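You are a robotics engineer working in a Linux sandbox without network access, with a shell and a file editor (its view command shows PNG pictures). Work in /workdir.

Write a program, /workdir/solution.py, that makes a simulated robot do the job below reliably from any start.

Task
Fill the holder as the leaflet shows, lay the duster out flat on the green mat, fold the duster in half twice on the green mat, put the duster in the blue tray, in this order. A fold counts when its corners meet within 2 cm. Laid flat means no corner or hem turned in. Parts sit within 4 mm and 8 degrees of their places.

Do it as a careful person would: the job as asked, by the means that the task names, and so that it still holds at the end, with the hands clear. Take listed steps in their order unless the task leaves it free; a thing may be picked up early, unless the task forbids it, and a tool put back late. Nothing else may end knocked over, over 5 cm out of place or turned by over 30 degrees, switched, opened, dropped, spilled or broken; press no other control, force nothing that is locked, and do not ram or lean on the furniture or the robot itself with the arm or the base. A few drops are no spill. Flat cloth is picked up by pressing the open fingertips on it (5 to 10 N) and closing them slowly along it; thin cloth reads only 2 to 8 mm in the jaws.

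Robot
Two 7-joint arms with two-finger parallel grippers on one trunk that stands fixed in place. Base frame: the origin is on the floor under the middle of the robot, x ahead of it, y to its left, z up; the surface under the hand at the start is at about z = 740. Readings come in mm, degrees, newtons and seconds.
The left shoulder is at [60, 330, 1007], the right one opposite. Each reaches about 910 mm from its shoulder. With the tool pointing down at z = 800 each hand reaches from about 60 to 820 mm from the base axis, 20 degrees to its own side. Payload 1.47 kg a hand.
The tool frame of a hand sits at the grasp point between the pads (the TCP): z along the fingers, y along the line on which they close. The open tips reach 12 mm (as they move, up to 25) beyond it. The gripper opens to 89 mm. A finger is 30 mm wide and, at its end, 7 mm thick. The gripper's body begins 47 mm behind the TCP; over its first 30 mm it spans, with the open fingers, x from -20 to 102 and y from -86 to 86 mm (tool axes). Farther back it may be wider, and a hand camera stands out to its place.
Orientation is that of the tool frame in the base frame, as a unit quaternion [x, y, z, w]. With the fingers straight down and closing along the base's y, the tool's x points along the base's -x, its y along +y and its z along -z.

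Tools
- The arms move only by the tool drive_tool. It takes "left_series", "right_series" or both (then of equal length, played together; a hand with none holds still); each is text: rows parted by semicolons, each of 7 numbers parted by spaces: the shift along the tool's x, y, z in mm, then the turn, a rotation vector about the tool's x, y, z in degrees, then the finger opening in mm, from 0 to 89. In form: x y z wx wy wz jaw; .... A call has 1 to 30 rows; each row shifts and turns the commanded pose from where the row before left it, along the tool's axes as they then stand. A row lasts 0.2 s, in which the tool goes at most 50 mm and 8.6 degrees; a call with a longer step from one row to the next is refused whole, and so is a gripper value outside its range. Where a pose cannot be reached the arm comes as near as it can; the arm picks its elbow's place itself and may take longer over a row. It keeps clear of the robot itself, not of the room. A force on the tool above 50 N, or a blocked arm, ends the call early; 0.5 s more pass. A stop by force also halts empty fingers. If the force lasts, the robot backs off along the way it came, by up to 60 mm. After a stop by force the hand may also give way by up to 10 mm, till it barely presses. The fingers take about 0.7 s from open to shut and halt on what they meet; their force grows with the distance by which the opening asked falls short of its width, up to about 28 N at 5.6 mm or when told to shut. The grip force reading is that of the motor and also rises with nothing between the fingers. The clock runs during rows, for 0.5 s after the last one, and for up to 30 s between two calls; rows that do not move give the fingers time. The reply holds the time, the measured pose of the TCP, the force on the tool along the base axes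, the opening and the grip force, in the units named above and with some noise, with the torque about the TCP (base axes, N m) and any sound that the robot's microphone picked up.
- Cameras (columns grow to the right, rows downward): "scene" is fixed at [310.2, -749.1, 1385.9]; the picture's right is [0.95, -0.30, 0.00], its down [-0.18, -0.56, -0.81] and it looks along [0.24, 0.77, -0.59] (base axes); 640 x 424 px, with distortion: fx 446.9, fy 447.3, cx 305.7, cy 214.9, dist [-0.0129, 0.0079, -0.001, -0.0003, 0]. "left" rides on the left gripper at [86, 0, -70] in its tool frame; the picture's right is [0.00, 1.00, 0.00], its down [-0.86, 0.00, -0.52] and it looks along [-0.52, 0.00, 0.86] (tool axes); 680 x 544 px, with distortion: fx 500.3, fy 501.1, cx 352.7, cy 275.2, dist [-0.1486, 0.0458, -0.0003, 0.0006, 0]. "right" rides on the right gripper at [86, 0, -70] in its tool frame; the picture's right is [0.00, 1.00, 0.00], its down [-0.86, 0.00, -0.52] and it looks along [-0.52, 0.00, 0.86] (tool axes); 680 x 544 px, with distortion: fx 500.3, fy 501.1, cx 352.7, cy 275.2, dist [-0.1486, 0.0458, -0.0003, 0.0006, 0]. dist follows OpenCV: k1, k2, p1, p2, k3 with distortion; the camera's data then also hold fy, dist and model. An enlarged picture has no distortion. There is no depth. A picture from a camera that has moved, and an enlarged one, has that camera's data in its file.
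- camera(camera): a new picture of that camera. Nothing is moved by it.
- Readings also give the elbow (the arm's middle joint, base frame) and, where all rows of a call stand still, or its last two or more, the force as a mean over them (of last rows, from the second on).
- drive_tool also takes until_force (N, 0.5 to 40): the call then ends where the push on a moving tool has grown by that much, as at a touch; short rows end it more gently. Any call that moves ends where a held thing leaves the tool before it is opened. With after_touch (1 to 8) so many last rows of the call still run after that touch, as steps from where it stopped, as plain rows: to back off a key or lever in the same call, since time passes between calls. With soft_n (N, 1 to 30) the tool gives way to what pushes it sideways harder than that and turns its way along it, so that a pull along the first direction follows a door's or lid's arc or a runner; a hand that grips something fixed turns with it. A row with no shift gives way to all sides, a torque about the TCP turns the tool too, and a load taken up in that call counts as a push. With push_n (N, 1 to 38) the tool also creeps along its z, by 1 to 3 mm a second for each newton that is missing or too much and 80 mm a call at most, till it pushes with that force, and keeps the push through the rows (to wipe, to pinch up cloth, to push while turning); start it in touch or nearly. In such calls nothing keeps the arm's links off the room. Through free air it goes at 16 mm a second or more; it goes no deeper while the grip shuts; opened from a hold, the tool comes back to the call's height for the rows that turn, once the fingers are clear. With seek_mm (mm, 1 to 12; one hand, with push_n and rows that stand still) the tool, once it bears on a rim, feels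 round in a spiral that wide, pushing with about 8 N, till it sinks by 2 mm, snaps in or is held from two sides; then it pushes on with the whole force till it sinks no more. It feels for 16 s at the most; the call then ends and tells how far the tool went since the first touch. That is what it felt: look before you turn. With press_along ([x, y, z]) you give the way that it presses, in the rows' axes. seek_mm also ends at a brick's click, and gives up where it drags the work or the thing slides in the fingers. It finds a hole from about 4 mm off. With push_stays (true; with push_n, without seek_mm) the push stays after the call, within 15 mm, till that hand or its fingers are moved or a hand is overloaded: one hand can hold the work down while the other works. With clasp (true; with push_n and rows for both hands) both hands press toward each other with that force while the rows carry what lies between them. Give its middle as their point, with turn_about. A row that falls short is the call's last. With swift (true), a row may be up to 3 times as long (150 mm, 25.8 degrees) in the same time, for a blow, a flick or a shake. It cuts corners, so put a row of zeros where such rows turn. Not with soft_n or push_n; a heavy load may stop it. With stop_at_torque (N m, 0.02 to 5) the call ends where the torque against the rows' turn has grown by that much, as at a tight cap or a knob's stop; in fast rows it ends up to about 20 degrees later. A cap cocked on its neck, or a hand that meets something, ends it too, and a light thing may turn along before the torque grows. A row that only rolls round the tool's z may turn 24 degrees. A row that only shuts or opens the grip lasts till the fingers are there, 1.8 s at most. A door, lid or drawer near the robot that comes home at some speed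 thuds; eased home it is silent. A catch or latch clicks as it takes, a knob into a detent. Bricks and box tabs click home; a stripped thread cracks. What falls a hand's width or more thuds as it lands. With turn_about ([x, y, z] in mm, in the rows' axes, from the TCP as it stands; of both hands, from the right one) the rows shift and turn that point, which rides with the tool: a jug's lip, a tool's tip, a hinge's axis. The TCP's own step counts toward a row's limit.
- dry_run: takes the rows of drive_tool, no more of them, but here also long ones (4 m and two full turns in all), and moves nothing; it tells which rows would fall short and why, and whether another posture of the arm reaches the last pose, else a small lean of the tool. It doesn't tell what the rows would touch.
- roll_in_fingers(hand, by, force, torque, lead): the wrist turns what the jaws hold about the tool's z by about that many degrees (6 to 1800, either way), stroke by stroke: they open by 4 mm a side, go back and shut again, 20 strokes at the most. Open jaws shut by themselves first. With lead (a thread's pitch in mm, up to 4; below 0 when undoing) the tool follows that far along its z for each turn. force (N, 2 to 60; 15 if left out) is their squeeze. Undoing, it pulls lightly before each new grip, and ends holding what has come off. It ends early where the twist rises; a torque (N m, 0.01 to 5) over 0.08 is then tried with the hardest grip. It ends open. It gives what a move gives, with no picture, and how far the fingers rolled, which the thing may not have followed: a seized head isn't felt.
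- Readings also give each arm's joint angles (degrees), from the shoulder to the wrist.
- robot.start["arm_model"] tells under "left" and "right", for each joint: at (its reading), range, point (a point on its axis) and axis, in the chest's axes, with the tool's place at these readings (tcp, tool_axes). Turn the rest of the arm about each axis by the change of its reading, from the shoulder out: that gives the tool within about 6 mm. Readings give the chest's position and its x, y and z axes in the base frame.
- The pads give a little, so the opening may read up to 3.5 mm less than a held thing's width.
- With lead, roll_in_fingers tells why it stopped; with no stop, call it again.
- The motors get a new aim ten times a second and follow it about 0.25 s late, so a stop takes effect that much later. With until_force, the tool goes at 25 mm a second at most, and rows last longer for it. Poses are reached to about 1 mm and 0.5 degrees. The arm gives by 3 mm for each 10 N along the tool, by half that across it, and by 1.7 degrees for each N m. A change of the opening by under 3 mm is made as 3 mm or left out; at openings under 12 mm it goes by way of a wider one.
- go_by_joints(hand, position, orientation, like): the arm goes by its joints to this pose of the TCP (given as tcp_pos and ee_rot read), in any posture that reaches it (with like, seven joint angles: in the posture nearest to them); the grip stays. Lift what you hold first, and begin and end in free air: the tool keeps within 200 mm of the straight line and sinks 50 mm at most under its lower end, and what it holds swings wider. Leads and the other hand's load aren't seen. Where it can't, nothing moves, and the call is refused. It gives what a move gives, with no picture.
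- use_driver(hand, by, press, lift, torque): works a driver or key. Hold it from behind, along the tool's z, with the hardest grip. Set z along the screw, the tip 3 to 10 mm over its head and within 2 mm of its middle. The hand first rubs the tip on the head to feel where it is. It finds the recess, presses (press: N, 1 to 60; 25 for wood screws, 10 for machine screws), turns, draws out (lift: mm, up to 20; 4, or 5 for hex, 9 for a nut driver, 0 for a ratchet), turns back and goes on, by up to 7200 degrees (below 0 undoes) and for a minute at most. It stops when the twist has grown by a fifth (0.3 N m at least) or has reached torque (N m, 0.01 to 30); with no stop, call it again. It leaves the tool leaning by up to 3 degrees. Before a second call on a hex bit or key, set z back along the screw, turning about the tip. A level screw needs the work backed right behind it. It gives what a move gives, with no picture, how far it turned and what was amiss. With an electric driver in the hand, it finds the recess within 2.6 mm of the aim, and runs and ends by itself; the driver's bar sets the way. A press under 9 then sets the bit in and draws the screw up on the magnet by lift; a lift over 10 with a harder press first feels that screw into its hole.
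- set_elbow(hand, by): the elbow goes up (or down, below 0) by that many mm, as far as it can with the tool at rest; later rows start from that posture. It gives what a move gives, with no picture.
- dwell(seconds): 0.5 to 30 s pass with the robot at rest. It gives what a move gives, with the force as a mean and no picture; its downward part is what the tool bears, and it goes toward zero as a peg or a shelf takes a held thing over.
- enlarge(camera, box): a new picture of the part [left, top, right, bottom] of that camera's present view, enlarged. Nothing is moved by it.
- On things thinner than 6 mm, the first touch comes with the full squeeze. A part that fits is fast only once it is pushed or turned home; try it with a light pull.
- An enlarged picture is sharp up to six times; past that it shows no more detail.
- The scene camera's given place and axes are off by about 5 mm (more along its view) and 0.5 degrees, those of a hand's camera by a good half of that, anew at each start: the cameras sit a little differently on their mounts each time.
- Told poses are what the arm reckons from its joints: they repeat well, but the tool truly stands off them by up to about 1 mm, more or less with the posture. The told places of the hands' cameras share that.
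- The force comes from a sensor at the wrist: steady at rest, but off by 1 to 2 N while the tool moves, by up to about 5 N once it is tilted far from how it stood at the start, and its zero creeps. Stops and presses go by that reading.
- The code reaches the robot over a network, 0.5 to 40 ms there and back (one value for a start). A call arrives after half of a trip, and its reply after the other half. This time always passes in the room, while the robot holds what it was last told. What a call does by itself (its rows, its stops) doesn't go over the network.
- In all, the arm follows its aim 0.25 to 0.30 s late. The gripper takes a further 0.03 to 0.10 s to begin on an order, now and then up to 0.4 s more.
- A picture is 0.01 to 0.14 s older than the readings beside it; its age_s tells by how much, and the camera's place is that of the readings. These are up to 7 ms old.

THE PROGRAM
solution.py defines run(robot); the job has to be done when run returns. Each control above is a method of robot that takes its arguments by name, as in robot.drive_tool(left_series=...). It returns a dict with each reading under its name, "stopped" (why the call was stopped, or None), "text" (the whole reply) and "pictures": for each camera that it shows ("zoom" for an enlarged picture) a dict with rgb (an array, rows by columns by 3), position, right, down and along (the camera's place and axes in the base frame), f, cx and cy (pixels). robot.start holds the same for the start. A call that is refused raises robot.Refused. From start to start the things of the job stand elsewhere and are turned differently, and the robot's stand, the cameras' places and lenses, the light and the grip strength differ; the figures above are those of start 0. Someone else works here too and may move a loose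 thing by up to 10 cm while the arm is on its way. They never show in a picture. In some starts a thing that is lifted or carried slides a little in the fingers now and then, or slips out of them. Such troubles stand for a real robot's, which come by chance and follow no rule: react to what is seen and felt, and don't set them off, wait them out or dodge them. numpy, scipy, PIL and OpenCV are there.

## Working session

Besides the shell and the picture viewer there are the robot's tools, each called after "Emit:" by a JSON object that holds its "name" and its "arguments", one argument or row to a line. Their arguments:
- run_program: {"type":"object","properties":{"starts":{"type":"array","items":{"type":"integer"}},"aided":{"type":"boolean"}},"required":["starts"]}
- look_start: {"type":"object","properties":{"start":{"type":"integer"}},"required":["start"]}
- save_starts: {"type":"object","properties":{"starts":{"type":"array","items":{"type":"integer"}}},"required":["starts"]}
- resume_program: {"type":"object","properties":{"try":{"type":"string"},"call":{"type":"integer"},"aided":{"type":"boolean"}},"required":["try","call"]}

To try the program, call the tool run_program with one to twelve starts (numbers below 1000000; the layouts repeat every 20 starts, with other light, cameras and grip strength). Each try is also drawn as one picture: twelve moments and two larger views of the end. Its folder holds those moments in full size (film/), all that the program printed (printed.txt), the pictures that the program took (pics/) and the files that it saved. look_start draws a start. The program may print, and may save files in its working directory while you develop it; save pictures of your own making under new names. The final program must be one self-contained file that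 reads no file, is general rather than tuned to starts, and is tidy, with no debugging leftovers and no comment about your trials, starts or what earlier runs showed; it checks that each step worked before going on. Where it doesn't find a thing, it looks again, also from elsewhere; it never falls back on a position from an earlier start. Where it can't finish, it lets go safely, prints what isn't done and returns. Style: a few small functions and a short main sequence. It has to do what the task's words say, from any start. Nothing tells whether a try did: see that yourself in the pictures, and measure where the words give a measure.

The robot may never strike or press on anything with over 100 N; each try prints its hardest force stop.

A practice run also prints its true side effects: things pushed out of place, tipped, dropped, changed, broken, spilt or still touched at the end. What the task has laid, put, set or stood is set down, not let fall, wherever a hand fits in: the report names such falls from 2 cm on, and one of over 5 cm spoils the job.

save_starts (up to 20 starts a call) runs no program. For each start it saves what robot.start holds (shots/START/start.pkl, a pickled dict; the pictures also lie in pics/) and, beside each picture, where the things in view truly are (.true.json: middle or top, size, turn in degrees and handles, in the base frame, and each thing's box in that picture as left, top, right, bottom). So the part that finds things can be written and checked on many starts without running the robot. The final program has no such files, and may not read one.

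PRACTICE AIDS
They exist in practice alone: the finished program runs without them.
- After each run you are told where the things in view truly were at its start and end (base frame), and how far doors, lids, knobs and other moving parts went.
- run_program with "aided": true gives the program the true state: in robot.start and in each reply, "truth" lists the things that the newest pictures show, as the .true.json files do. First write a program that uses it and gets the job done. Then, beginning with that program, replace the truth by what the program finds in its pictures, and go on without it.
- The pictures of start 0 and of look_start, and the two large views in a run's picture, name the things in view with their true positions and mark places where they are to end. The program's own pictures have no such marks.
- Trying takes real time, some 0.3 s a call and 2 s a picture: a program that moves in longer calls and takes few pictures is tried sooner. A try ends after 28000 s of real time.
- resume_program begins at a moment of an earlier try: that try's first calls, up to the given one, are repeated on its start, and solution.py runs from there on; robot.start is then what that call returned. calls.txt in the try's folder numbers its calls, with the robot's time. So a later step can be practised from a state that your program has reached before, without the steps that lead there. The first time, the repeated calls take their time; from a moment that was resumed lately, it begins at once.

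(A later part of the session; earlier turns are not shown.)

View /workdir/v/a.jpg

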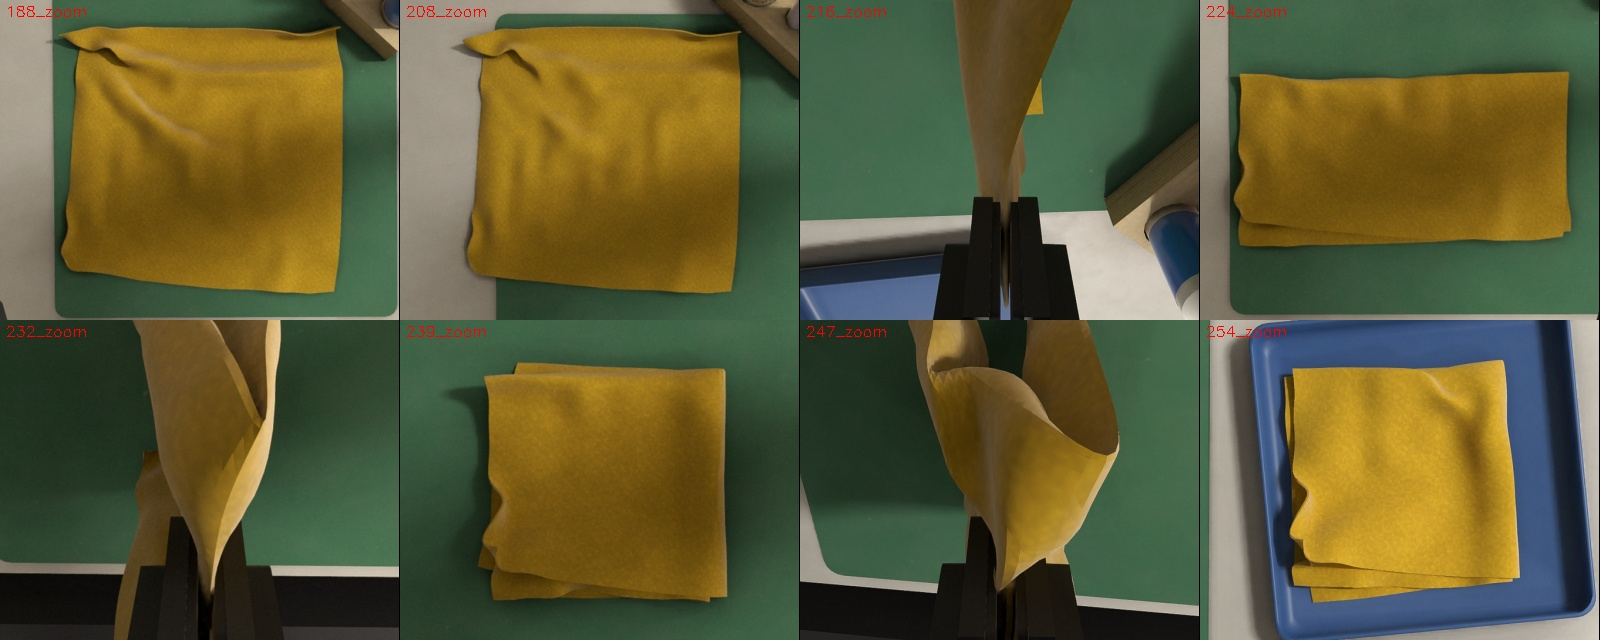

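```bash
cd /workdir && wc -l src/*.py && cat src/1_head.py src/2_vision.py
```

```text
  136 src/1_head.py
  277 src/2_vision.py
  190 src/3_arms.py
  351 src/4_holder.py
  436 src/5_cloth.py
   99 src/dev.py
   25 src/x.py
   16 src/y.py
 1530 total
"""Fill the wooden holder, then lay the duster flat, fold it twice and put it in the tray.

Lengths are in mm and angles in degrees, in the robot's base frame. A hand's pose is
(x, y, z, yaw, lean, roll), with the fingers straight down where lean and roll are 0.
"""
from collections import namedtuple
from contextlib import suppress
from itertools import combinations, permutations, product

import cv2
import numpy as np
from scipy import ndimage
from scipy.optimize import least_squares
from scipy.spatial import cKDTree
from scipy.spatial.transform import Rotation

UP = np.array([0.0, 0.0, 1.0])
SIDE = {"left": 1, "right": -1}
OPEN = 89
CAMERA = np.array([86.0, 0.0, -70.0])
PLUMB_LEAN = -31
TABLE_Z, MAT_Z, HOLDER_Z = 740.0, 742.0, 768.0
MAT_SIZE, TRAY_SIZE, HOLDER_SIZE = (340, 340), (190, 190), (232, 58)
HOLE_DEPTH, HOLE_PLAY = 19, 0.8

# A part is a stack of bands: (bottom, top, bottom radius, top radius, colour).
Part = namedtuple("Part", "name hole radius height grip_height key bands")
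PARTS = (
    Part("spray bottle", -92, 17, 114, 67, 1,
         ((0, 20, 17, 17, "white"), (20, 68, 17, 17, "blue"), (68, 78, 17, 17, "white"),
          (78, 90, 17, 9, "white"), (90, 102, 9, 9, "black"), (102, 114, 6.5, 6.5, "white"))),
    Part("glue stick", -47, 11, 88, 74, 2,
         ((0, 12, 10.5, 10.5, "purple"), (12, 64, 11, 11, "white"), (64, 88, 10.7, 10.7, "purple"))),
    Part("grease pot", 3, 22, 48, 42, 1, ((0, 36, 22, 22, "cream"), (36, 48, 22.3, 22.3, "red"))),
    Part("oil bottle", 56, 14, 98, 48, 3,
         ((0, 23, 14, 14, "yellow"), (23, 54, 14, 14, "green"), (54, 58, 14, 14, "yellow"),
          (58, 68, 14, 7, "yellow"), (68, 76, 7.3, 7.3, "green"), (76, 98, 7.3, 2, "green"))),
    Part("nozzle tube", 97, 8, 64, 52, 0, ((0, 51, 8, 8, "yellow"), (51, 64, 8, 8, "black"))),
)

Flat = namedtuple("Flat", "centre yaw size")
Stance = namedtuple("Stance", "foot axis")


class Unfinished(Exception):
    """A step could not be done."""


# ---------------------------------------------------------------- geometry

def unit(v):
    return v / np.maximum(np.linalg.norm(v, axis=-1, keepdims=True), 1e-9)


def length(v):
    return np.linalg.norm(v, axis=-1)


def wrap(angle):
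    return (angle + 180) % 360 - 180


def heading(angle):
    angle = np.radians(angle)
    return np.stack([np.cos(angle), np.sin(angle), np.zeros_like(angle)], axis=-1)


def bearing(v):
    return np.degrees(np.arctan2(v[..., 1], v[..., 0]))


def at_height(point, z):
    return np.array([point[0], point[1], z], float)


def ramp(value, zero, one):
    return np.clip((value - zero) / (one - zero), 0, 1)


def grid(centre, half, step):
    """Level square grid of points, indexed [x, y]."""
    ticks = np.arange(-half, half + step / 2, step)
    x, y = np.meshgrid(ticks, ticks, indexing="ij")
    return centre + np.stack([x, y, np.zeros_like(x)], axis=-1)


def corners_of(flat):
    signs = np.array([[1, 1], [-1, 1], [-1, -1], [1, -1]])
    return flat.centre + (signs * flat.size / 2) @ heading([flat.yaw, flat.yaw + 90])


def outside(flat, points):
    """Level distance of points from a rectangle, below 0 inside it."""
    over = np.abs((points - flat.centre) @ heading([flat.yaw, flat.yaw + 90]).T) - np.divide(flat.size, 2)
    return length(np.maximum(over, 0)) + np.minimum(over.max(axis=-1), 0)


def ring(axis, count):
    """Unit vectors all round an axis."""
    u = unit(np.cross(axis, UP if abs(axis[2]) < 0.7 else [1.0, 0, 0]))
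    return heading(np.arange(count) * 360 / count)[:, :2] @ [u, np.cross(axis, u)]


def tool_axes(pose):
    """Rotation matrix whose columns are the tool's axes."""
    yaw, lean, roll = pose[-3:]
    return Rotation.from_euler("ZYX", [yaw, -lean, roll], degrees=True).as_matrix() * [-1, 1, -1]


def pose_with(tool_point, place, yaw, lean=0, roll=0):
    """The pose that brings a point given in the tool frame to a place."""
    return np.array([*(place - tool_axes((yaw, lean, roll)) @ tool_point), yaw, lean, roll])


def shifted(pose, shift):
    return np.array([*(pose[:3] + shift), *pose[3:]])


def tip_reach(jaw):
    """How far the fingertips stand beyond the TCP at an opening."""
    return np.sqrt(55 ** 2 - (jaw / 2 - 9) ** 2) - 30


def finger_boxes(jaw):
    """The fingers as boxes (x range, y range, z range) in the tool frame."""
    tip, inner = tip_reach(jaw), jaw / 2
    return [((-wide, wide), (side * inner, side * (inner + thick)), (tip - back, tip - front))
            for side in (1, -1)
            for wide, thick, front, back in ((15, 7, 0, 20), (15, 13, 20, 42), (13, 22, 42, 54), (13, 34, 54, 72))]


def box_points(box, step):
    ticks = [np.linspace(a, b, int(abs(b - a) / step) + 2) for a, b in box]
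    return np.stack(np.meshgrid(*ticks), axis=-1).reshape(-1, 3)


# ---------------------------------------------------------------- pictures

def white_of(rgb):
    """The colour of the white table in a picture that shows much of it."""
    red, green, blue = np.moveaxis(cv2.blur(rgb, (5, 5)).astype(float), -1, 0)
    pale = (green > 100) & (red < 250) & (red > 0.93 * green) & (blue > 0.68 * red) & (blue < 1.04 * red)
    return np.median(rgb[pale], axis=0) if pale.sum() > 500 else np.full(3, 170.0)


def colour_maps(rgb):
    """How well each pixel of a white-balanced picture matches each named colour, from 0 to 1."""
    hue, sat, val = np.moveaxis(cv2.cvtColor(rgb, cv2.COLOR_RGB2HSV), -1, 0)

    def near(middle, spread):
        return ramp(np.abs(wrap(hue - middle)), spread + 10, spread)

    timber = near(42, 10) * ramp(sat, 0.11, 0.17) * ramp(sat, 0.42, 0.32) * val
    brightest = np.maximum(cv2.dilate(timber, np.ones((31, 31))), 0.4)
    return {
        "white": ramp(sat, 0.32, 0.2) * ramp(val, 0.25, 0.45),
        "black": ramp(sat * val, 0.16, 0.07) * (0.3 * ramp(val, 1.1, 0.8) + 0.7 * ramp(val, 0.6, 0.3)),
        "cream": near(60, 30) * ramp(sat, 0.5, 0.38) * ramp(val, 0.15, 0.3),
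        "red": near(0, 12) * ramp(sat, 0.15, 0.35),
        "yellow": near(46, 14) * ramp(sat, 0.33, 0.5),
        "green": near(135, 12) * ramp(sat, 0.38, 0.54),
        "mat": near(147, 18) * ramp(sat, 0.1, 0.22),
        "blue": near(216, 12) * ramp(sat, 0.1, 0.28) * ramp(val, 0.2, 0.45),
        "purple": near(259, 14) * ramp(sat, 0.2, 0.36),
        "wood": ramp(timber / brightest, 0.6, 0.9),
    }


class Picture:
    """A hand camera's picture with its geometry, its colours and the part not hidden by the fingers."""

    def __init__(self, shot, white, pose, jaw):
        self.eye = np.array(shot["position"])
        self.axes = np.array([shot["right"], shot["down"], shot["along"]])
        self.focal = np.array([shot["f"], shot.get("fy", shot["f"])])
        self.middle = np.array([shot["cx"], shot["cy"]])
        self.dist = np.array(shot.get("dist", np.zeros(5)), float)
        self.rgb = cv2.GaussianBlur((shot["rgb"] / white).astype(np.float32), (0, 0), 0.8)
        self.colours = colour_maps(self.rgb)
        self.clear = np.ones(self.rgb.shape[:2], np.float32)
        for box in finger_boxes(jaw):
            corners = self.pixels(pose[:3] + box_points(box, 100) @ tool_axes(pose).T)
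            hull = cv2.convexHull(corners.astype(np.int32))
            cv2.fillConvexPoly(self.clear, hull, 0)
            cv2.polylines(self.clear, [hull], True, 0, 24)

    def pixels(self, points):
        local = (points - self.eye) @ self.axes.T
        depth = np.maximum(local[..., 2], 1e-3)
        x, y = np.clip(local[..., 0] / depth, -2, 2), np.clip(local[..., 1] / depth, -2, 2)
        k1, k2, p1, p2, k3 = self.dist
        r2 = x * x + y * y
        gain = 1 + r2 * (k1 + r2 * (k2 + r2 * k3))
        bent = [x * gain + 2 * p1 * x * y + p2 * (r2 + 2 * x * x), y * gain + 2 * p2 * x * y + p1 * (r2 + 2 * y * y)]
        return np.stack(bent, axis=-1) * self.focal + self.middle

    def on_level(self, point, z):
        """Where the line of sight through a point meets the height z."""
        return self.eye + (point - self.eye) * (z - self.eye[2]) / (point[2] - self.eye[2])


def sample(image, pixels):
    return ndimage.map_coordinates(image, [pixels[..., 1], pixels[..., 0]], order=1)


def colour_at(pictures, colour, points):
    """The mean match of a colour at points, and whether any picture shows them."""
    total, count = 0, 0
    for picture in pictures:
        pixels = picture.pixels(points)
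        clear = sample(picture.clear, pixels)
        total, count = total + clear * sample(picture.colours[colour], pixels), count + clear
    return total / np.maximum(count, 1e-3), count > 0.5


def find_edges(picture, pixels, normals, colours, reach):
    """Along each outward normal, the offset at which its colour ends, and how clear that edge is."""
    offsets = np.arange(-reach - 3, reach + 3.1, 0.5)
    lines = pixels[:, None] + offsets[:, None] * normals[:, None]
    match = np.zeros(lines.shape[:2])
    for colour in set(colours):
        match[colours == colour] = sample(picture.colours[colour], lines[colours == colour])
    tone = np.sqrt(np.stack([sample(picture.rgb[..., k], lines) for k in range(3)], axis=-1) + 0.02)
    clear = sample(picture.clear, lines)
    ends = np.clip(match[:, :-12] - match[:, 12:], 0, 0.5) * 2 * clear[:, :-12] * clear[:, 12:]
    strength, offsets = ends * length(tone[:, 8:-4] - tone[:, 4:-8]), offsets[6:-6]
    peak = offsets[np.argmax(strength * np.exp(-0.5 * (offsets / reach) ** 2), axis=1)]
    strength = strength * (np.abs(offsets - peak[:, None]) <= 1.5)
    weight = strength ** 3 + 1e-12
    return weight @ offsets / weight.sum(axis=1), ramp(strength.max(axis=1), 0.015, 0.06)


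def fit_edges(pictures, outline, place, slack, reaches):
    """Fit a model's outline to colour edges; give its parameters and the share of edges that agree.

    outline(picture, parameters) gives model points, outward picture normals and inner colours;
    place(parameters, model points) gives base points; slack is each parameter's likely size.
    """
    parameters = np.zeros(len(slack))
    for reach in reaches:
        found = []
        for picture in pictures:
            points, normals, colours = outline(picture, parameters)
            placed = place(parameters, points)
            pixels = picture.pixels(placed)
            span = np.ceil(max(2, reach * picture.focal[0] / length(placed - picture.eye).mean()))
            offsets, weights = find_edges(picture, pixels, normals, colours, span)
            found.append((picture, points, normals, pixels + offsets[:, None] * normals, weights))
        weights = np.concatenate([entry[-1] for entry in found])

        def misses(trial):
            return np.concatenate([((picture.pixels(place(trial, points)) - edges) * normals).sum(axis=1)
                                   for picture, points, normals, edges, _ in found])

        def residuals(trial):
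            tolerance = max(0.7, span / 5)
            miss = misses(trial) / tolerance
            return np.r_[weights * tolerance * np.sign(miss) * np.sqrt(np.log1p(miss ** 2)), trial / slack]

        parameters = least_squares(residuals, parameters, x_scale=slack, max_nfev=15).x
    shown = sum(sample(picture.clear, edges).sum() for picture, _, _, edges, _ in found)
    return parameters, (weights * (np.abs(misses(parameters)) < 1.5)).sum() / max(shown, 40)


# ---------------------------------------------------------------- finding the rigid things

def find_flat(pictures, colour, size, centre, half, yaws, holes=()):
    """The rectangle of a colour and size that fits best round a centre, and its score from 0 to 1."""
    step = 3
    rim = int((np.hypot(*size) / 2 + 30) / step)
    points = grid(centre, half + rim * step, step)
    match, seen = colour_at(pictures, colour, points)
    evidence = ((2 * match - 1) * seen).astype(np.float32)
    patch = grid(np.zeros(3), rim * step, step)
    best = (None, -1)
    for yaw in yaws:
        gap = outside(Flat(np.zeros(3), yaw, size), patch)
        body, rest = gap < 0, (gap > 6) & (gap < 22)
        for along, radius in holes:
            hole = length(patch - along * heading(yaw)) < radius
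            body, rest = body & ~hole, rest | hole
        kernel = (0.6 * body / body.sum() - 0.4 * rest / rest.sum()).astype(np.float32)
        score = cv2.filter2D(evidence, -1, kernel, borderType=cv2.BORDER_CONSTANT)[rim:-rim, rim:-rim]
        index = np.unravel_index(np.argmax(score), score.shape)
        if score[index] > best[1]:
            best = (Flat(points[rim:, rim:][index], yaw, size), score[index])
    return best


def fit_flat(pictures, colour, flat, holes=(), lift=0.2, reaches=(8, 4, 2)):
    """Refine a rectangle on its edges; give it and the share of edges that agree."""
    corners = corners_of(Flat(np.zeros(3), 0, flat.size))
    points, outward = [], []
    for a, b in zip(corners, np.roll(corners, -1, axis=0)):
        points.append(np.linspace(a, b, int(length(b - a) / 3))[1:-1])
        outward.append(np.tile(unit(np.cross(b - a, UP)), (len(points[-1]), 1)))
    for along, radius in holes:
        outward.append(-ring(UP, 48))
        points.append([along, 0, 0] - radius * outward[-1])
    points, outward = np.vstack(points), np.vstack(outward)

    def place(change, model):
        turn = Rotation.from_euler("z", flat.yaw + change[3], degrees=True)
        return flat.centre + change[:3] + turn.apply(model)

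    def outline(picture, change):
        normals = picture.pixels(place(change, points + outward)) - picture.pixels(place(change, points))
        return points, unit(normals), np.full(len(points), colour)

    change, share = fit_edges(pictures, outline, place, np.array([20, 20, lift, 10]), reaches)
    return Flat(flat.centre + change[:3], flat.yaw + change[3], flat.size), share


def holes_of(parts):
    return [(part.hole, part.radius + HOLE_PLAY) for part in parts]


def part_scores(pictures, part, feet, axis):
    """How well the pictures show the part with its foot at each of these places, from 0 to 1."""
    around = ring(axis, 12)
    top = part.bands[-1]
    faces = [band + (False,) for band in part.bands] + [(top[1], top[1], top[3], 0, top[4], False)]
    low, high, _, _, colour = part.bands[part.key]
    faces.append((low, high, part.radius + 6, part.radius + 6, colour, True))
    hits, areas = {}, {}
    for low, high, wide, narrow, colour, beside in faces:
        points = np.vstack([axis * (low + t * (high - low)) + around * (wide + t * (narrow - wide))
                            for t in (0.3, 0.7)])
        normals = np.tile(around * (high - low) + axis * (wide - narrow), (2, 1)) * (wide + narrow) / 8
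        for picture in pictures:
            placed = feet[:, None] + points
            pixels = picture.pixels(placed)
            area = (unit(picture.eye - placed) * normals).sum(axis=-1)
            match = sample(picture.colours[colour], pixels)
            if beside:
                area, match = 30.0 * (np.abs(area) < 0.2 * length(normals)), 1 - match
            area = np.maximum(area, 0) * sample(picture.clear, pixels)
            hits[colour, beside] = hits.get((colour, beside), 0) + (area * match).sum(axis=1)
            areas[colour, beside] = areas.get((colour, beside), 0) + area.sum(axis=1)
    doubt = {key: 0.0 if key == (part.bands[part.key][4], False) else 0.6 for key in hits}
    shares = [(hits[key] + 30 * doubt[key]) / (areas[key] + 30) for key in hits]
    return np.prod(shares, axis=0) ** (1 / len(shares))


def fit_part(pictures, part, stance, lift, tilt, reaches=(4, 2, 1)):
    """Refine a stance on the outlines of the part's bands; give it and the share that agree."""
    around = ring(stance.axis, 48)
    pivot = stance.axis * part.grip_height

    def turn(change):
        return Rotation.from_rotvec(change[3:] @ around[[0, 12]], degrees=True)

    def place(change, model):
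        return stance.foot + pivot + change[:3] + turn(change).apply(model - pivot)

    def outline(picture, change):
        level = (picture.eye - stance.foot) @ stance.axis
        points, normals, colours, nearer = [], [], [], []
        for low, high, wide, narrow, colour in sorted(part.bands, key=lambda band: abs(band[0] + band[1] - 2 * level)):
            rims = np.vstack([stance.axis * low + around * wide, stance.axis * high + around * narrow])
            pixels = picture.pixels(place(change, rims)).astype(np.float32)
            hull = cv2.convexHull(pixels, returnPoints=False).ravel()
            for a, b in zip(hull, np.roll(hull, -1)):
                run = pixels[b] - pixels[a]
                count = 1 + int(length(run) / 6)
                for t in (np.arange(count) + 0.5) / count:
                    if all(cv2.pointPolygonTest(other, tuple(pixels[a] + t * run), True) < -2 for other in nearer):
                        points.append(rims[a] + t * (rims[b] - rims[a]))
                        normals.append([run[1], -run[0]])
                        colours.append(colour)
            nearer.append(pixels[hull])
        return np.array(points), unit(np.array(normals)), np.array(colours)

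    change, share = fit_edges(pictures, outline, place, np.array([20, 20, lift, tilt, tilt]), reaches)
    return Stance(place(change, np.zeros(3)), turn(change).apply(stance.axis)), share


def find_part(pictures, part, spots, axes):
    """The stance that fits best with the part's middle over one of these spots, and its score."""
    low, high, _, _, colour = part.bands[part.key]
    spreads = []
    for picture in pictures:
        match = picture.colours[colour] * picture.clear
        wider = int(3.5 * part.radius * picture.focal[0] / (picture.eye[2] - TABLE_Z - part.height))
        spreads.append(cv2.dilate(cv2.morphologyEx(match, cv2.MORPH_TOPHAT, np.ones((wider, wider))), np.ones((25, 25))))
    leads = []
    for axis in axes:
        feet = spots + UP * rest_height(part, axis) - axis * part.height / 2
        marked = [sample(spread, picture.pixels(feet + axis * (low + high) / 2))
                  for spread, picture in zip(spreads, pictures)]
        feet = feet[np.max(marked, axis=0) > 0.6]
        scores = part_scores(pictures, part, feet, axis) if len(feet) else np.zeros(1)
        for _ in range(3):
            if scores.max() > 0.35:
                leads.append((scores.max(), Stance(feet[np.argmax(scores)], axis)))
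                scores[length(feet - leads[-1][1].foot) < 20] = 0
    best = (None, 0)
    for score, stance in sorted(leads, key=lambda lead: -lead[0])[:5]:
        tilt = 0.3 if abs(stance.axis[2]) > 0.7 else 5
        stances, shares = zip(*(fit_part([picture], part, stance, 0.2, tilt) for picture in pictures))
        weights = np.square(shares) + 1e-6
        score *= np.sqrt(np.average(shares, weights=weights))
        if score > best[1]:
            foot, axis = np.average(stances, axis=0, weights=weights)
            best = (Stance(foot, unit(axis)), score)
    return best


def rest_height(part, axis):
    """How high the middle of a part is over the surface that it rests on."""
    return abs(axis[2]) * part.height / 2 + length(axis[:2]) * part.radius
```

```bash
cd /workdir && cat src/3_arms.py src/4_holder.py
```

```text
# ---------------------------------------------------------------- the arms

PLAIN_POSTURE = [-10, -35, 0, 135, 0, 63, 0]


def shoulder(hand):
    return np.array([60.0, 330.0 * SIDE[hand], 1007.0])


def other(hand):
    return "left" if hand == "right" else "right"


def easy_yaw(hand, place):
    """The yaw at which the wrist is in the middle of its range."""
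    return bearing(place[:3] - shoulder(hand)) + 180 * SIDE[hand]


def strain(hand, pose):
    """How awkward a pose is for an arm; over 100 it is out of reach."""
    along = tool_axes(pose)[:, 2]
    flange = pose[:3] - 247 * along
    span = flange - shoulder(hand)
    wrist = span - 76 * unit(span - (span @ along) * along)
    stretch = length(wrist)
    elbow = np.arccos(np.clip((stretch ** 2 + 351 ** 2 - 298 ** 2) / (702 * stretch), -1, 1))
    forearm = np.degrees(np.arcsin(wrist[2] / stretch) - elbow) - 13
    bend = forearm + 90 - np.degrees(np.arctan2(along @ heading(bearing(span)), -along[2]))
    twist = abs(wrap(pose[3] - easy_yaw(hand, flange)))
    return (max(0, stretch - 560) / 5 + max(0, 240 - stretch) / 3 + 100 * (not 160 < stretch < 635)
            + 30 * ramp(bend, 15, -5) + twist / 15 + 10 * max(0, twist - 150))


def gripper_boxes(jaw):
    """The fingers, knuckles, body, camera and plug as boxes in the tool frame."""
    knuckles = 68 + jaw / 5
    return np.array(finger_boxes(jaw) + [
        ((-11, 11), (-knuckles, knuckles), (-80, -38)), ((-24, 24), (-64, 64), (-80, -47)),
        ((-38, 38), (-60, 60), (-250, -80)), ((68, 106), (-22, 22), (-110, -58)), ((-70, 0), (-21, 21), (-150, -88))])


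def clearance(pose, jaw, obstacles):
    """The gap between the gripper and a cloud of points."""
    boxes = gripper_boxes(jaw)
    local = (obstacles[length(obstacles - pose[:3]) < 260] - pose[:3]) @ tool_axes(pose)
    over = np.abs(local[:, None] - boxes.mean(axis=2)) - np.ptp(boxes, axis=2) / 2
    return (length(np.maximum(over, 0)) + np.minimum(over.max(axis=2), 0)).min(initial=100)


def crowding(pose, jaw, obstacles):
    """A cost for coming near things; over 100 the gripper would touch them."""
    gap = clearance(pose, jaw, obstacles)
    return max(0, 20 - gap) + 10 * max(0, 8 - gap)


def view_pose(hand, eye, yaw=180):
    """A pose within reach from which the camera looks down from eye, or from near it at the same spot."""
    back = unit(at_height(shoulder(hand), eye[2]) - eye)
    for retreat in range(0, 400, 20):
        slant = np.degrees(np.arctan2(retreat * back @ heading(yaw), eye[2] - TABLE_Z))
        pose = pose_with(CAMERA, eye + retreat * back, yaw, PLUMB_LEAN - slant)
        if strain(hand, pose) < 100:
            break
    return pose


def as_text(rows):
    return ";".join(" ".join(f"{value:.3f}" for value in row) for row in rows)


class Arms:
    """Moves the two hands through poses and takes their pictures."""

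    def __init__(self, robot):
        self.robot = robot
        self.state = robot.dwell(seconds=0.5)
        self.jaws = dict.fromkeys(SIDE, OPEN)
        self.white = {}
        self.unreached = {}

    def pose(self, hand):
        place = np.array(self.state[hand + "_tcp_pos"])
        axes = Rotation.from_quat(self.state[hand + "_ee_rot"]).as_matrix()
        yaw, pitch, roll = Rotation.from_matrix(axes * [-1, 1, -1]).as_euler("ZYX", degrees=True)
        about = easy_yaw(hand, place) + SIDE[hand] * self.state[hand + "_joint angles"][6]
        return np.array([*place, about + wrap(yaw - about), -pitch, roll])

    def opening(self, hand):
        return float(np.clip(self.state[hand + "_opening"], 0, OPEN))

    def force(self, hand):
        return np.array(self.state.get(hand + "_mean force", self.state[hand + "_force"]))

    def drive(self, rows, **options):
        """Play rows for one or both hands; tell whether they ran to their end."""
        count = len(next(iter(rows.values())))
        for part in np.array_split(np.arange(count), -(-count // 30)):
            series = {hand + "_series": as_text([steps[k] for k in part]) for hand, steps in rows.items()}
            self.state = self.robot.drive_tool(**series, **options)
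            if self.state["stopped"]:
                return False
        return True

    def route(self, hand, path):
        route = np.vstack([self.unreached.get(hand, self.pose(hand)), path])
        for pose in route[1:]:
            pose[3] = easy_yaw(hand, pose) + wrap(pose[3] - easy_yaw(hand, pose))
        return route

    def rows(self, hand, poses):
        return [[*((b[:3] - a[:3]) @ tool_axes(a)),
                 *Rotation.from_matrix(tool_axes(a).T @ tool_axes(b)).as_rotvec(degrees=True),
                 self.jaws[hand]] for a, b in zip(poses, poses[1:])]

    def move(self, paths, speed=230, jaw=None, settle=0, **options):
        """Take each hand through its poses, in step with the other; tell whether they got there."""
        routes = {hand: self.route(hand, path) for hand, path in paths.items()}
        if jaw is not None:
            self.jaws.update(dict.fromkeys(paths, jaw))
        legs = np.diff(list(routes.values()), axis=1)
        needed = np.maximum(length(legs[..., :3]) / (0.2 * speed),
                            np.minimum(np.abs(legs[..., 3:]).sum(axis=-1), 1.3 * length(legs[..., 3:])) / 8.4)
        times = np.r_[0, np.cumsum(needed.max(axis=0) + 1e-6)]
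        ticks = np.linspace(0, times[-1], int(times[-1]) + 2)
        rows = {}
        for hand, route in routes.items():
            poses = np.stack([np.interp(ticks, times, column) for column in route.T], axis=1)
            rows[hand] = self.rows(hand, np.vstack([poses] + [poses[-1]] * settle))
        arrived = ran = self.drive(rows, **options)
        for hand, route in routes.items():
            self.unreached.pop(hand, None)
            if ran and hand + " hand out of reach" in self.state["text"]:
                self.unreached[hand] = route[-1]
                arrived = arrived and length(route[-1, :3] - self.pose(hand)[:3]) < 8
        return arrived

    def shift(self, hands, by, **options):
        return self.move({hand: shifted(self.pose(hand), by) for hand in hands}, **options)

    def grip(self, hands, jaw, steps=1, **options):
        rows = {hand: [[0] * 6 + [width] for width in [*np.linspace(self.opening(hand), jaw, steps + 1)[1:], jaw]]
                for hand in hands}
        self.jaws.update(dict.fromkeys(hands, jaw))
        return self.drive(rows, **options)

    def press_down(self, hand, force, rows, **options):
        down = (-UP @ tool_axes(self.pose(hand))).tolist()
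        return self.drive({hand: [[0] * 6 + [self.jaws[hand]]] * rows}, push_n=force, press_along=down, **options)

    def travel(self, poses, height=920, **options):
        """Go to poses by a way that stays over a height."""
        paths = {}
        for hand, goal in poses.items():
            ends = [self.pose(hand), goal]
            paths[hand] = [shifted(end, UP * max(0, height - end[2])) for end in ends] + [goal]
        return self.move(paths, **options)

    def travel_alone(self, hand, pose, **options):
        """Go to a pose while the other hand makes room."""
        return self.travel({hand: pose, other(hand): self.rest_pose(other(hand))}, **options)

    def untwist(self):
        """Bring an empty arm that has wound itself up back into its plain posture."""
        for hand in SIDE:
            if np.abs(self.state[hand + "_joint angles"])[[0, 2, 4]].max() > 100:
                rest = self.rest_pose(hand)
                self.travel_alone(hand, rest, height=1000)
                with suppress(self.robot.Refused):
                    self.state = self.robot.go_by_joints(
                        hand=hand, position=rest[:3].tolist(), like=PLAIN_POSTURE,
                        orientation=Rotation.from_matrix(tool_axes(rest)).as_quat().tolist())
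                    self.unreached.pop(hand, None)

    @staticmethod
    def rest_pose(hand):
        return np.array([430, 400 * SIDE[hand], 1060, 180, -15, 0], float)

    def look(self, hand):
        shot = self.robot.camera(camera=hand)["pictures"][hand]
        if hand not in self.white:
            self.white[hand] = white_of(shot["rgb"])
        return Picture(shot, self.white[hand], self.pose(hand), self.opening(hand))

    def look_with_both(self, centre, height, apart=190, yaw=180):
        """Pictures from both hands, side by side over a place."""
        self.travel({hand: view_pose(hand, at_height(centre, TABLE_Z + height) + [0, side * apart, 0], side * yaw)
                     for hand, side in SIDE.items()}, jaw=OPEN, settle=1)
        return [self.look(hand) for hand in SIDE]


# ---------------------------------------------------------------- what is on the table

UPRIGHT = [UP]
FALLEN = [-UP, *heading(np.arange(0, 360, 12))]


class Table:
    """Where the rigid things were last seen."""

    def __init__(self):
        self.mat = self.tray = self.holder = self.duster = None
        self.stances = {}
        self.seated = set()
        self.heap = np.zeros((0, 3))

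    def hole(self, part):
        return self.holder.centre + part.hole * heading(self.holder.yaw)

    def stance(self, part):
        return Stance(self.hole(part) - HOLE_DEPTH * UP, UP) if part in self.seated else self.stances.get(part)

    def spots(self, centre, half):
        """Places on the table round a centre."""
        spots = grid(at_height(centre, MAT_Z), half, 3).reshape(-1, 3)
        return spots[spots[:, 0] > self.near_edge()]

    def near_edge(self):
        return self.mat.centre[0] - MAT_SIZE[0] / 2 - 22

    def obstacles(self, but=None):
        """A cloud of points on the things that the hands must not touch."""
        clouds = [self.heap]
        for flat, depth in ((self.holder, 24), (self.tray, 16)):
            half = np.divide(flat.size, 2)
            block = box_points(((-half[0], half[0]), (-half[1], half[1]), (-depth, 2)), 8)
            walls = block[(np.abs(block[:, :2]) > half - 1).any(axis=1) | (flat is self.holder)]
            clouds.append(flat.centre + walls @ [heading(flat.yaw), heading(flat.yaw + 90), UP])
        for part in PARTS:
            stance = self.stance(part)
            if stance and part != but:
                clouds += [stance.foot + stance.axis * level + ring(stance.axis, 16) * radius
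                           for low, high, wide, narrow, _ in part.bands
                           for level, radius in np.linspace((low, wide), (high, narrow), int((high - low) / 8) + 2)]
        return np.vstack(clouds)

    def see_holder(self, pictures):
        if self.holder:
            search = (self.holder.centre, 130, self.holder.yaw + np.arange(-60, 61, 4))
        else:
            search = (at_height(self.mat.centre, HOLDER_Z), 390, np.arange(0, 360, 4))
        flat, score = find_flat(pictures, "wood", HOLDER_SIZE, *search, holes_of(PARTS))
        guesses = [flat, self.holder or flat._replace(yaw=flat.yaw + 180)]
        fits = [fit_flat(pictures, "wood", guess, holes_of(set(PARTS) - self.seated)) for guess in guesses]
        flat, share = max(fits, key=lambda fit: fit[1])
        found = share > 0.25 and (score > 0.3 or bool(self.seated))
        self.holder = flat if found else self.holder
        return found

    def see_square(self, pictures, colour, size, z):
        flat, score = find_flat(pictures, colour, size, np.array([720, -100, z]), 510, np.arange(-45, 45, 3))
        return fit_flat(pictures, colour, flat)[0] if score > 0.55 else None

    def see_part(self, pictures, part, spots):
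        stance, score = find_part(pictures, part, spots, UPRIGHT)
        if score < 0.5:
            stance, score = max((stance, score), find_part(pictures, part, spots[::2], FALLEN), key=lambda fit: fit[1])
        self.stances[part] = stance if score > 0.35 else None
        return self.stances[part]

    def see_heap(self, pictures):
        points = grid(at_height(self.mat.centre, MAT_Z + 15), 540, 6)
        match, _ = colour_at(pictures, "yellow", points)
        self.heap = points[ndimage.binary_opening(match > 0.6, iterations=3)] + 15 * UP


def survey(arms, table):
    """Find the mat, the tray, the holder and the loose parts, from as many places as it takes."""
    pictures = []
    arms.untwist()
    if table.mat is None:
        for x in (520, 400, 640):
            pictures += arms.look_with_both(np.array([x, 0, 0]), 550)
            table.mat = table.see_square(pictures, "mat", MAT_SIZE, MAT_Z)
            if table.mat:
                break
        else:
            raise Unfinished("the green mat was not found")
    for ahead, height, apart in ((30, 470, 160), (130, 500, 200), (-40, 500, 260), (60, 550, 330)):
        pictures = pictures[-2:] + arms.look_with_both(table.mat.centre + [ahead, 0, 0], height, apart)
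        table.tray = table.see_square(pictures, "blue", TRAY_SIZE, TABLE_Z + 20) or table.tray
        table.see_heap(pictures)
        missing = [part.name for part in PARTS if part not in table.seated
                   and not table.see_part(pictures, part, table.spots(table.mat.centre, 420))]
        missing += ["holder"] * (not table.see_holder(pictures)) + ["blue tray"] * (not table.tray)
        if not missing:
            return
    raise Unfinished("not found: " + ", ".join(missing))


# ---------------------------------------------------------------- filling the holder

PAD = np.array([0.0, 0.0, 12.0])
POKES = np.array([(0, 0), (1.6, 0), (-1.6, 0), (0, 1.6), (0, -1.6), (3.2, 0), (-3.2, 0)])


def best_pose(hand, place, lean, jaw, obstacles, yaws=range(0, 360, 10)):
    """The cost and the pose of the best way to bring the pads to a place."""
    poses = [pose_with(PAD, place, yaw, lean) for yaw in yaws]
    costs = [max(strain(hand, pose), strain(hand, shifted(pose, 110 * UP))) for pose in poses]
    costs = [cost + (crowding(pose, jaw, obstacles) if cost < 100 else 200) for cost, pose in zip(costs, poses)]
    return min(costs), poses[np.argmin(costs)]


def plan_transfer(table, part, goal):
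    """The cost, hand, opening, grasp pose and end pose of the best way to stand a part at goal."""
    stance, obstacles = table.stance(part), table.obstacles(but=part)
    plans = []
    for hand, lean, spare in product(SIDE, (-20, -30, -8), (22, 10)):
        jaw = 2 * part.radius + spare
        taking, grasp = best_pose(hand, stance.foot + stance.axis * part.grip_height, lean, jaw, obstacles)
        putting, end = best_pose(hand, goal + UP * part.grip_height, lean, 2 * part.radius + 8, obstacles)
        plans.append((taking + putting + abs(lean + 20) - spare / 2, hand, jaw, grasp, end))
    return min(plans, key=lambda plan: plan[0])


def look_at_part(arms, table, part, hand, yaw):
    """Look closely at where a part was last seen; tell whether it is still about there."""
    before = table.stance(part)
    middle = before.foot + before.axis * part.height / 2
    views = [view_pose(hand, at_height(middle, 1040) + aside * heading(yaw), yaw) for aside in (75, -95)]
    for view in sorted(views, key=lambda view: strain(hand, view) > 30):
        arms.travel_alone(hand, view, jaw=OPEN, settle=1)
        after = table.see_part([arms.look(hand)], part, table.spots(middle, 120))
        if after:
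            return length(after.foot - before.foot) < 20 and after.axis @ before.axis > 0.9
    return False


def holds(arms, hand, part):
    return abs(arms.opening(hand) - 2 * part.radius) < 4


def let_go(arms, hand, part):
    arms.grip([hand], 2 * part.radius + 8)
    arms.shift([hand], 70 * UP, speed=120)


def take(arms, hand, part, jaw, grasp, headroom):
    """Close the fingers on a part; tell whether they hold it."""
    arms.travel_alone(hand, shifted(grasp, headroom * UP), jaw=jaw, height=905)
    if arms.move({hand: grasp}, speed=40, until_force=4):
        arms.grip([hand], 2 * part.radius - 8, steps=2)
        if holds(arms, hand, part):
            arms.jaws[hand] = 0
            return True
        arms.grip([hand], jaw)
    arms.shift([hand], 90 * UP, speed=120)
    return False


def see_held(arms, hand, part, held, lift, tilt):
    """The stance in the tool frame of a part held over the mat, fitted from a guess."""
    pose = arms.pose(hand)
    axes = tool_axes(pose)
    guess = Stance(pose[:3] + axes @ held.foot, axes @ held.axis)
    stance, _ = fit_part([arms.look(hand)], part, guess, lift, tilt, (4 + lift, 2.5, 1, 1))
    return Stance((stance.foot - pose[:3]) @ axes, stance.axis @ axes)


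def carrying_height(table, part, start, end):
    """The height at which a part's foot passes over all that is near its way."""
    obstacles = table.obstacles(but=part)
    gaps, _ = cKDTree(np.linspace(start[:2], end[:2], 60)).query(obstacles[:, :2])
    under_part = obstacles[gaps < part.radius + 30, 2].max(initial=MAT_Z)
    under_hand = obstacles[gaps < 130, 2].max(initial=MAT_Z) - part.grip_height
    return max(under_part, under_hand) + 20


def carry(arms, table, hand, part, end, clear):
    """Carry the held part to at least a given height over a pose; tell whether it is still held."""
    height = carrying_height(table, part, arms.pose(hand), end) + part.grip_height + PAD[2]
    over = max(end[2] + clear, carrying_height(table, part, end, end) + part.grip_height + PAD[2])
    arrived = arms.travel({hand: shifted(end, (over - end[2]) * UP)}, height, speed=170, settle=1)
    return arrived and holds(arms, hand, part)


def set_down(arms, table, hand, part, end, held=None):
    """Put the held part on the mat; where its stance in the hand is given, level it first."""
    if carry(arms, table, hand, part, end, 25):
        if held:
            axis = see_held(arms, hand, part, held, 5, 6).axis
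            end = np.array([*end[:4], np.degrees(np.arctan2(-axis[0], -axis[2])), 0])
            arms.move({hand: shifted(end, 25 * UP)}, speed=60)
        arms.move({hand: shifted(end, -12 * UP)}, speed=20, until_force=2.5)
    let_go(arms, hand, part)


def free_spot(table, part):
    """A place on the mat with room round it, which both hands reach."""
    spots = grid(table.mat.centre, 120, 15).reshape(-1, 3)
    room, _ = cKDTree(table.obstacles(but=part)[:, :2]).query(spots[:, :2])
    return at_height(spots[np.argmax(np.minimum(room, 120) - length(spots[:, :2] - [430, 0]) / 8)], MAT_Z)


def turn_up(arms, table, part):
    """Bring a fallen part one step nearer to standing: into free room, or a quarter turn up."""
    stance, obstacles, spot = table.stance(part), table.obstacles(but=part), free_spot(table, part)
    lying = abs(stance.axis[2]) < 0.7
    along = min(part.grip_height, part.height / 2 + 10) if lying else part.height / 2
    place, jaw = stance.foot + stance.axis * along, 2 * part.radius + 20
    yaws = [bearing(stance.axis)] if lying else range(0, 360, 10)
    plans = []
    for hand in SIDE:
        raised = UP * max(0, 22 - part.radius)
        taking, grasp = best_pose(hand, place + raised, -50, jaw, obstacles, yaws)
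        putting, end = best_pose(hand, spot + UP * (along if lying else part.radius), 40, jaw, obstacles)
        plans.append((taking + putting, hand, grasp, end))
        if lying:
            raised = UP * max(0, 16 - part.radius)
            for flip in (0, 180):
                taking, grasp = best_pose(hand, place + raised, 0, jaw, obstacles, [yaws[0] + flip])
                turns = easy_yaw(hand, spot) + flip + np.arange(-50, 51, 10)
                putting, end = best_pose(hand, spot + UP * part.radius + raised, 0, jaw, obstacles, turns)
                plans.append((taking + putting + 70, hand, grasp, end))
    cost, hand, grasp, end = min(plans, key=lambda plan: plan[0])
    if cost > 250:
        raise Unfinished(f"the {part.name} has fallen where it cannot be picked up")
    if look_at_part(arms, table, part, hand, easy_yaw(hand, place)):
        now = table.stance(part)
        grasp = shifted(grasp, at_height(now.foot + now.axis * along - place, 0))
        if take(arms, hand, part, jaw, grasp, 2 * part.radius + 15):
            set_down(arms, table, hand, part, end)


def see_hole(arms, table, hand, part):
    """The middle of the part's hole as the hand's camera shows it from close by, or None."""
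    picture = arms.look(hand)
    holes = holes_of(set(PARTS) - table.seated)
    fits = []
    for along in (0, -9, 9):
        guess = table.holder._replace(centre=table.holder.centre + along * heading(table.holder.yaw))
        flat, share = fit_flat([picture], "wood", guess, holes, 2.0, (6, 3, 1.2, 1.2))
        hole = Flat(flat.centre + part.hole * heading(flat.yaw), 0, (0, 0))
        rim, rim_share = fit_flat([picture], "wood", hole, holes_of([part._replace(hole=0)]), 0.01, (1.2,))
        if share > 0.3 and rim_share > 0.3 and abs(flat.centre[2] - HOLDER_Z) < 10:
            fits.append((share + rim_share, flat, (hole.centre + rim.centre) / 2))
    if not fits:
        return None
    _, flat, hole = max(fits, key=lambda fit: fit[0])
    table.holder = flat._replace(centre=at_height(flat.centre, HOLDER_Z))
    return hole


def insert(arms, hand, part, held, end, hole):
    """Lower the held part into the hole, trying beside the aim if need be; tell whether it went home."""
    rim = pose_with(held.foot, hole, *end[3:])
    sight = hole - rim[:3] - tool_axes(rim) @ CAMERA
    rim = shifted(rim, sight * (HOLDER_Z - hole[2]) / sight[2])
    arms.travel({hand: shifted(rim, 22 * UP)}, arms.pose(hand)[2], speed=100)
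    depth = 0
    for aside in POKES:
        aim = shifted(rim, aside @ heading([end[3], end[3] + 90]))
        if arms.move({hand: shifted(aim, (4 - depth) * UP)}, speed=25, settle=1, until_force=3):
            arms.move({hand: [shifted(aim, (2 - depth) * UP), shifted(aim, -27 * UP)]}, speed=15, until_force=3)
        if rim[2] - arms.pose(hand)[2] < 16:
            arms.press_down(hand, 4, 6)
        depth = rim[2] - arms.pose(hand)[2]
        if 6 < depth < HOLE_DEPTH + 5:
            return holds(arms, hand, part)
        arms.shift([hand], (max(depth, 0) + 9) * UP, speed=50)
        if abs(depth) > 6:
            break
        depth = min(depth, 0)
    return False


def look_at_holder(arms, table, hand):
    """Find the holder anew with one hand, which may be holding a part."""
    pictures = []
    for aside in (0, 90 * SIDE[hand]):
        eye = at_height(table.holder.centre, 1150) + [-50, aside, 0]
        arms.travel({hand: view_pose(hand, eye)}, height=960, speed=170, settle=1)
        pictures.append(arms.look(hand))
        if table.see_holder(pictures):
            return True
    return False


def seat(arms, table, part):
    """One go at standing an upright part in its hole."""
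    cost, hand, jaw, grasp, end = plan_transfer(table, part, table.hole(part) - HOLE_DEPTH * UP)
    direct = cost < 150
    if not direct:
        cost, hand, jaw, grasp, end = plan_transfer(table, part, free_spot(table, part))
    if not look_at_part(arms, table, part, hand, grasp[3]):
        return
    stance = table.stance(part)
    grasp = pose_with(PAD, stance.foot + stance.axis * part.grip_height, *grasp[3:])
    if not take(arms, hand, part, jaw, grasp, part.height - part.grip_height + 22):
        return
    axes = tool_axes(grasp)
    held = Stance((stance.foot - grasp[:3]) @ axes, stance.axis @ axes)
    held = see_held(arms, hand, part, held, 0.2, 1.0)
    for _ in range(2 if direct else 0):
        short = shifted(end, (2 * part.radius + 5) * heading(end[3]))
        if not carry(arms, table, hand, part, short, HOLE_DEPTH + 30):
            break
        hole = see_hole(arms, table, hand, part)
        if hole is not None and insert(arms, hand, part, held, end, hole):
            let_go(arms, hand, part)
            table.seated.add(part)
            return
        if hole is not None or not look_at_holder(arms, table, hand):
            break
        place = table.hole(part) + UP * (part.grip_height - HOLE_DEPTH)
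        cost, end = best_pose(hand, place, grasp[4], 2 * part.radius + 8, table.obstacles(but=part))
        if cost > 150:
            break
    if holds(arms, hand, part):
        place = free_spot(table, part) + UP * part.grip_height
        set_down(arms, table, hand, part, best_pose(hand, place, grasp[4], jaw, table.obstacles(but=part))[1], held)


def check_holder(arms, table):
    """Look at the filled holder, and count a part as loose again if it shows better elsewhere."""
    pictures = arms.look_with_both(table.holder.centre - [110, 0, 0], 420, 140)
    table.see_holder(pictures)
    for part in list(table.seated):
        foot = table.stance(part).foot
        _, home = find_part(pictures, part, grid(foot, 6, 3).reshape(-1, 3), UPRIGHT)
        spots = table.spots(table.mat.centre, 420)
        if home < 0.25 and table.see_part(pictures, part, spots[outside(table.holder, spots) > 5]):
            table.seated.remove(part)


def fill_holder(arms, table):
    """Stand the parts in their holes, in the leaflet's order."""
    survey(arms, table)
    for _ in range(20):
        part = next(part for part in PARTS if part not in table.seated)
        (seat if table.stance(part).axis[2] > 0.9 else turn_up)(arms, table, part)
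        if len(table.seated) == len(PARTS):
            check_holder(arms, table)
            if len(table.seated) == len(PARTS):
                return
            survey(arms, table)
        elif part not in table.seated:
            survey(arms, table)
    raise Unfinished("a part would not go into its hole")
```

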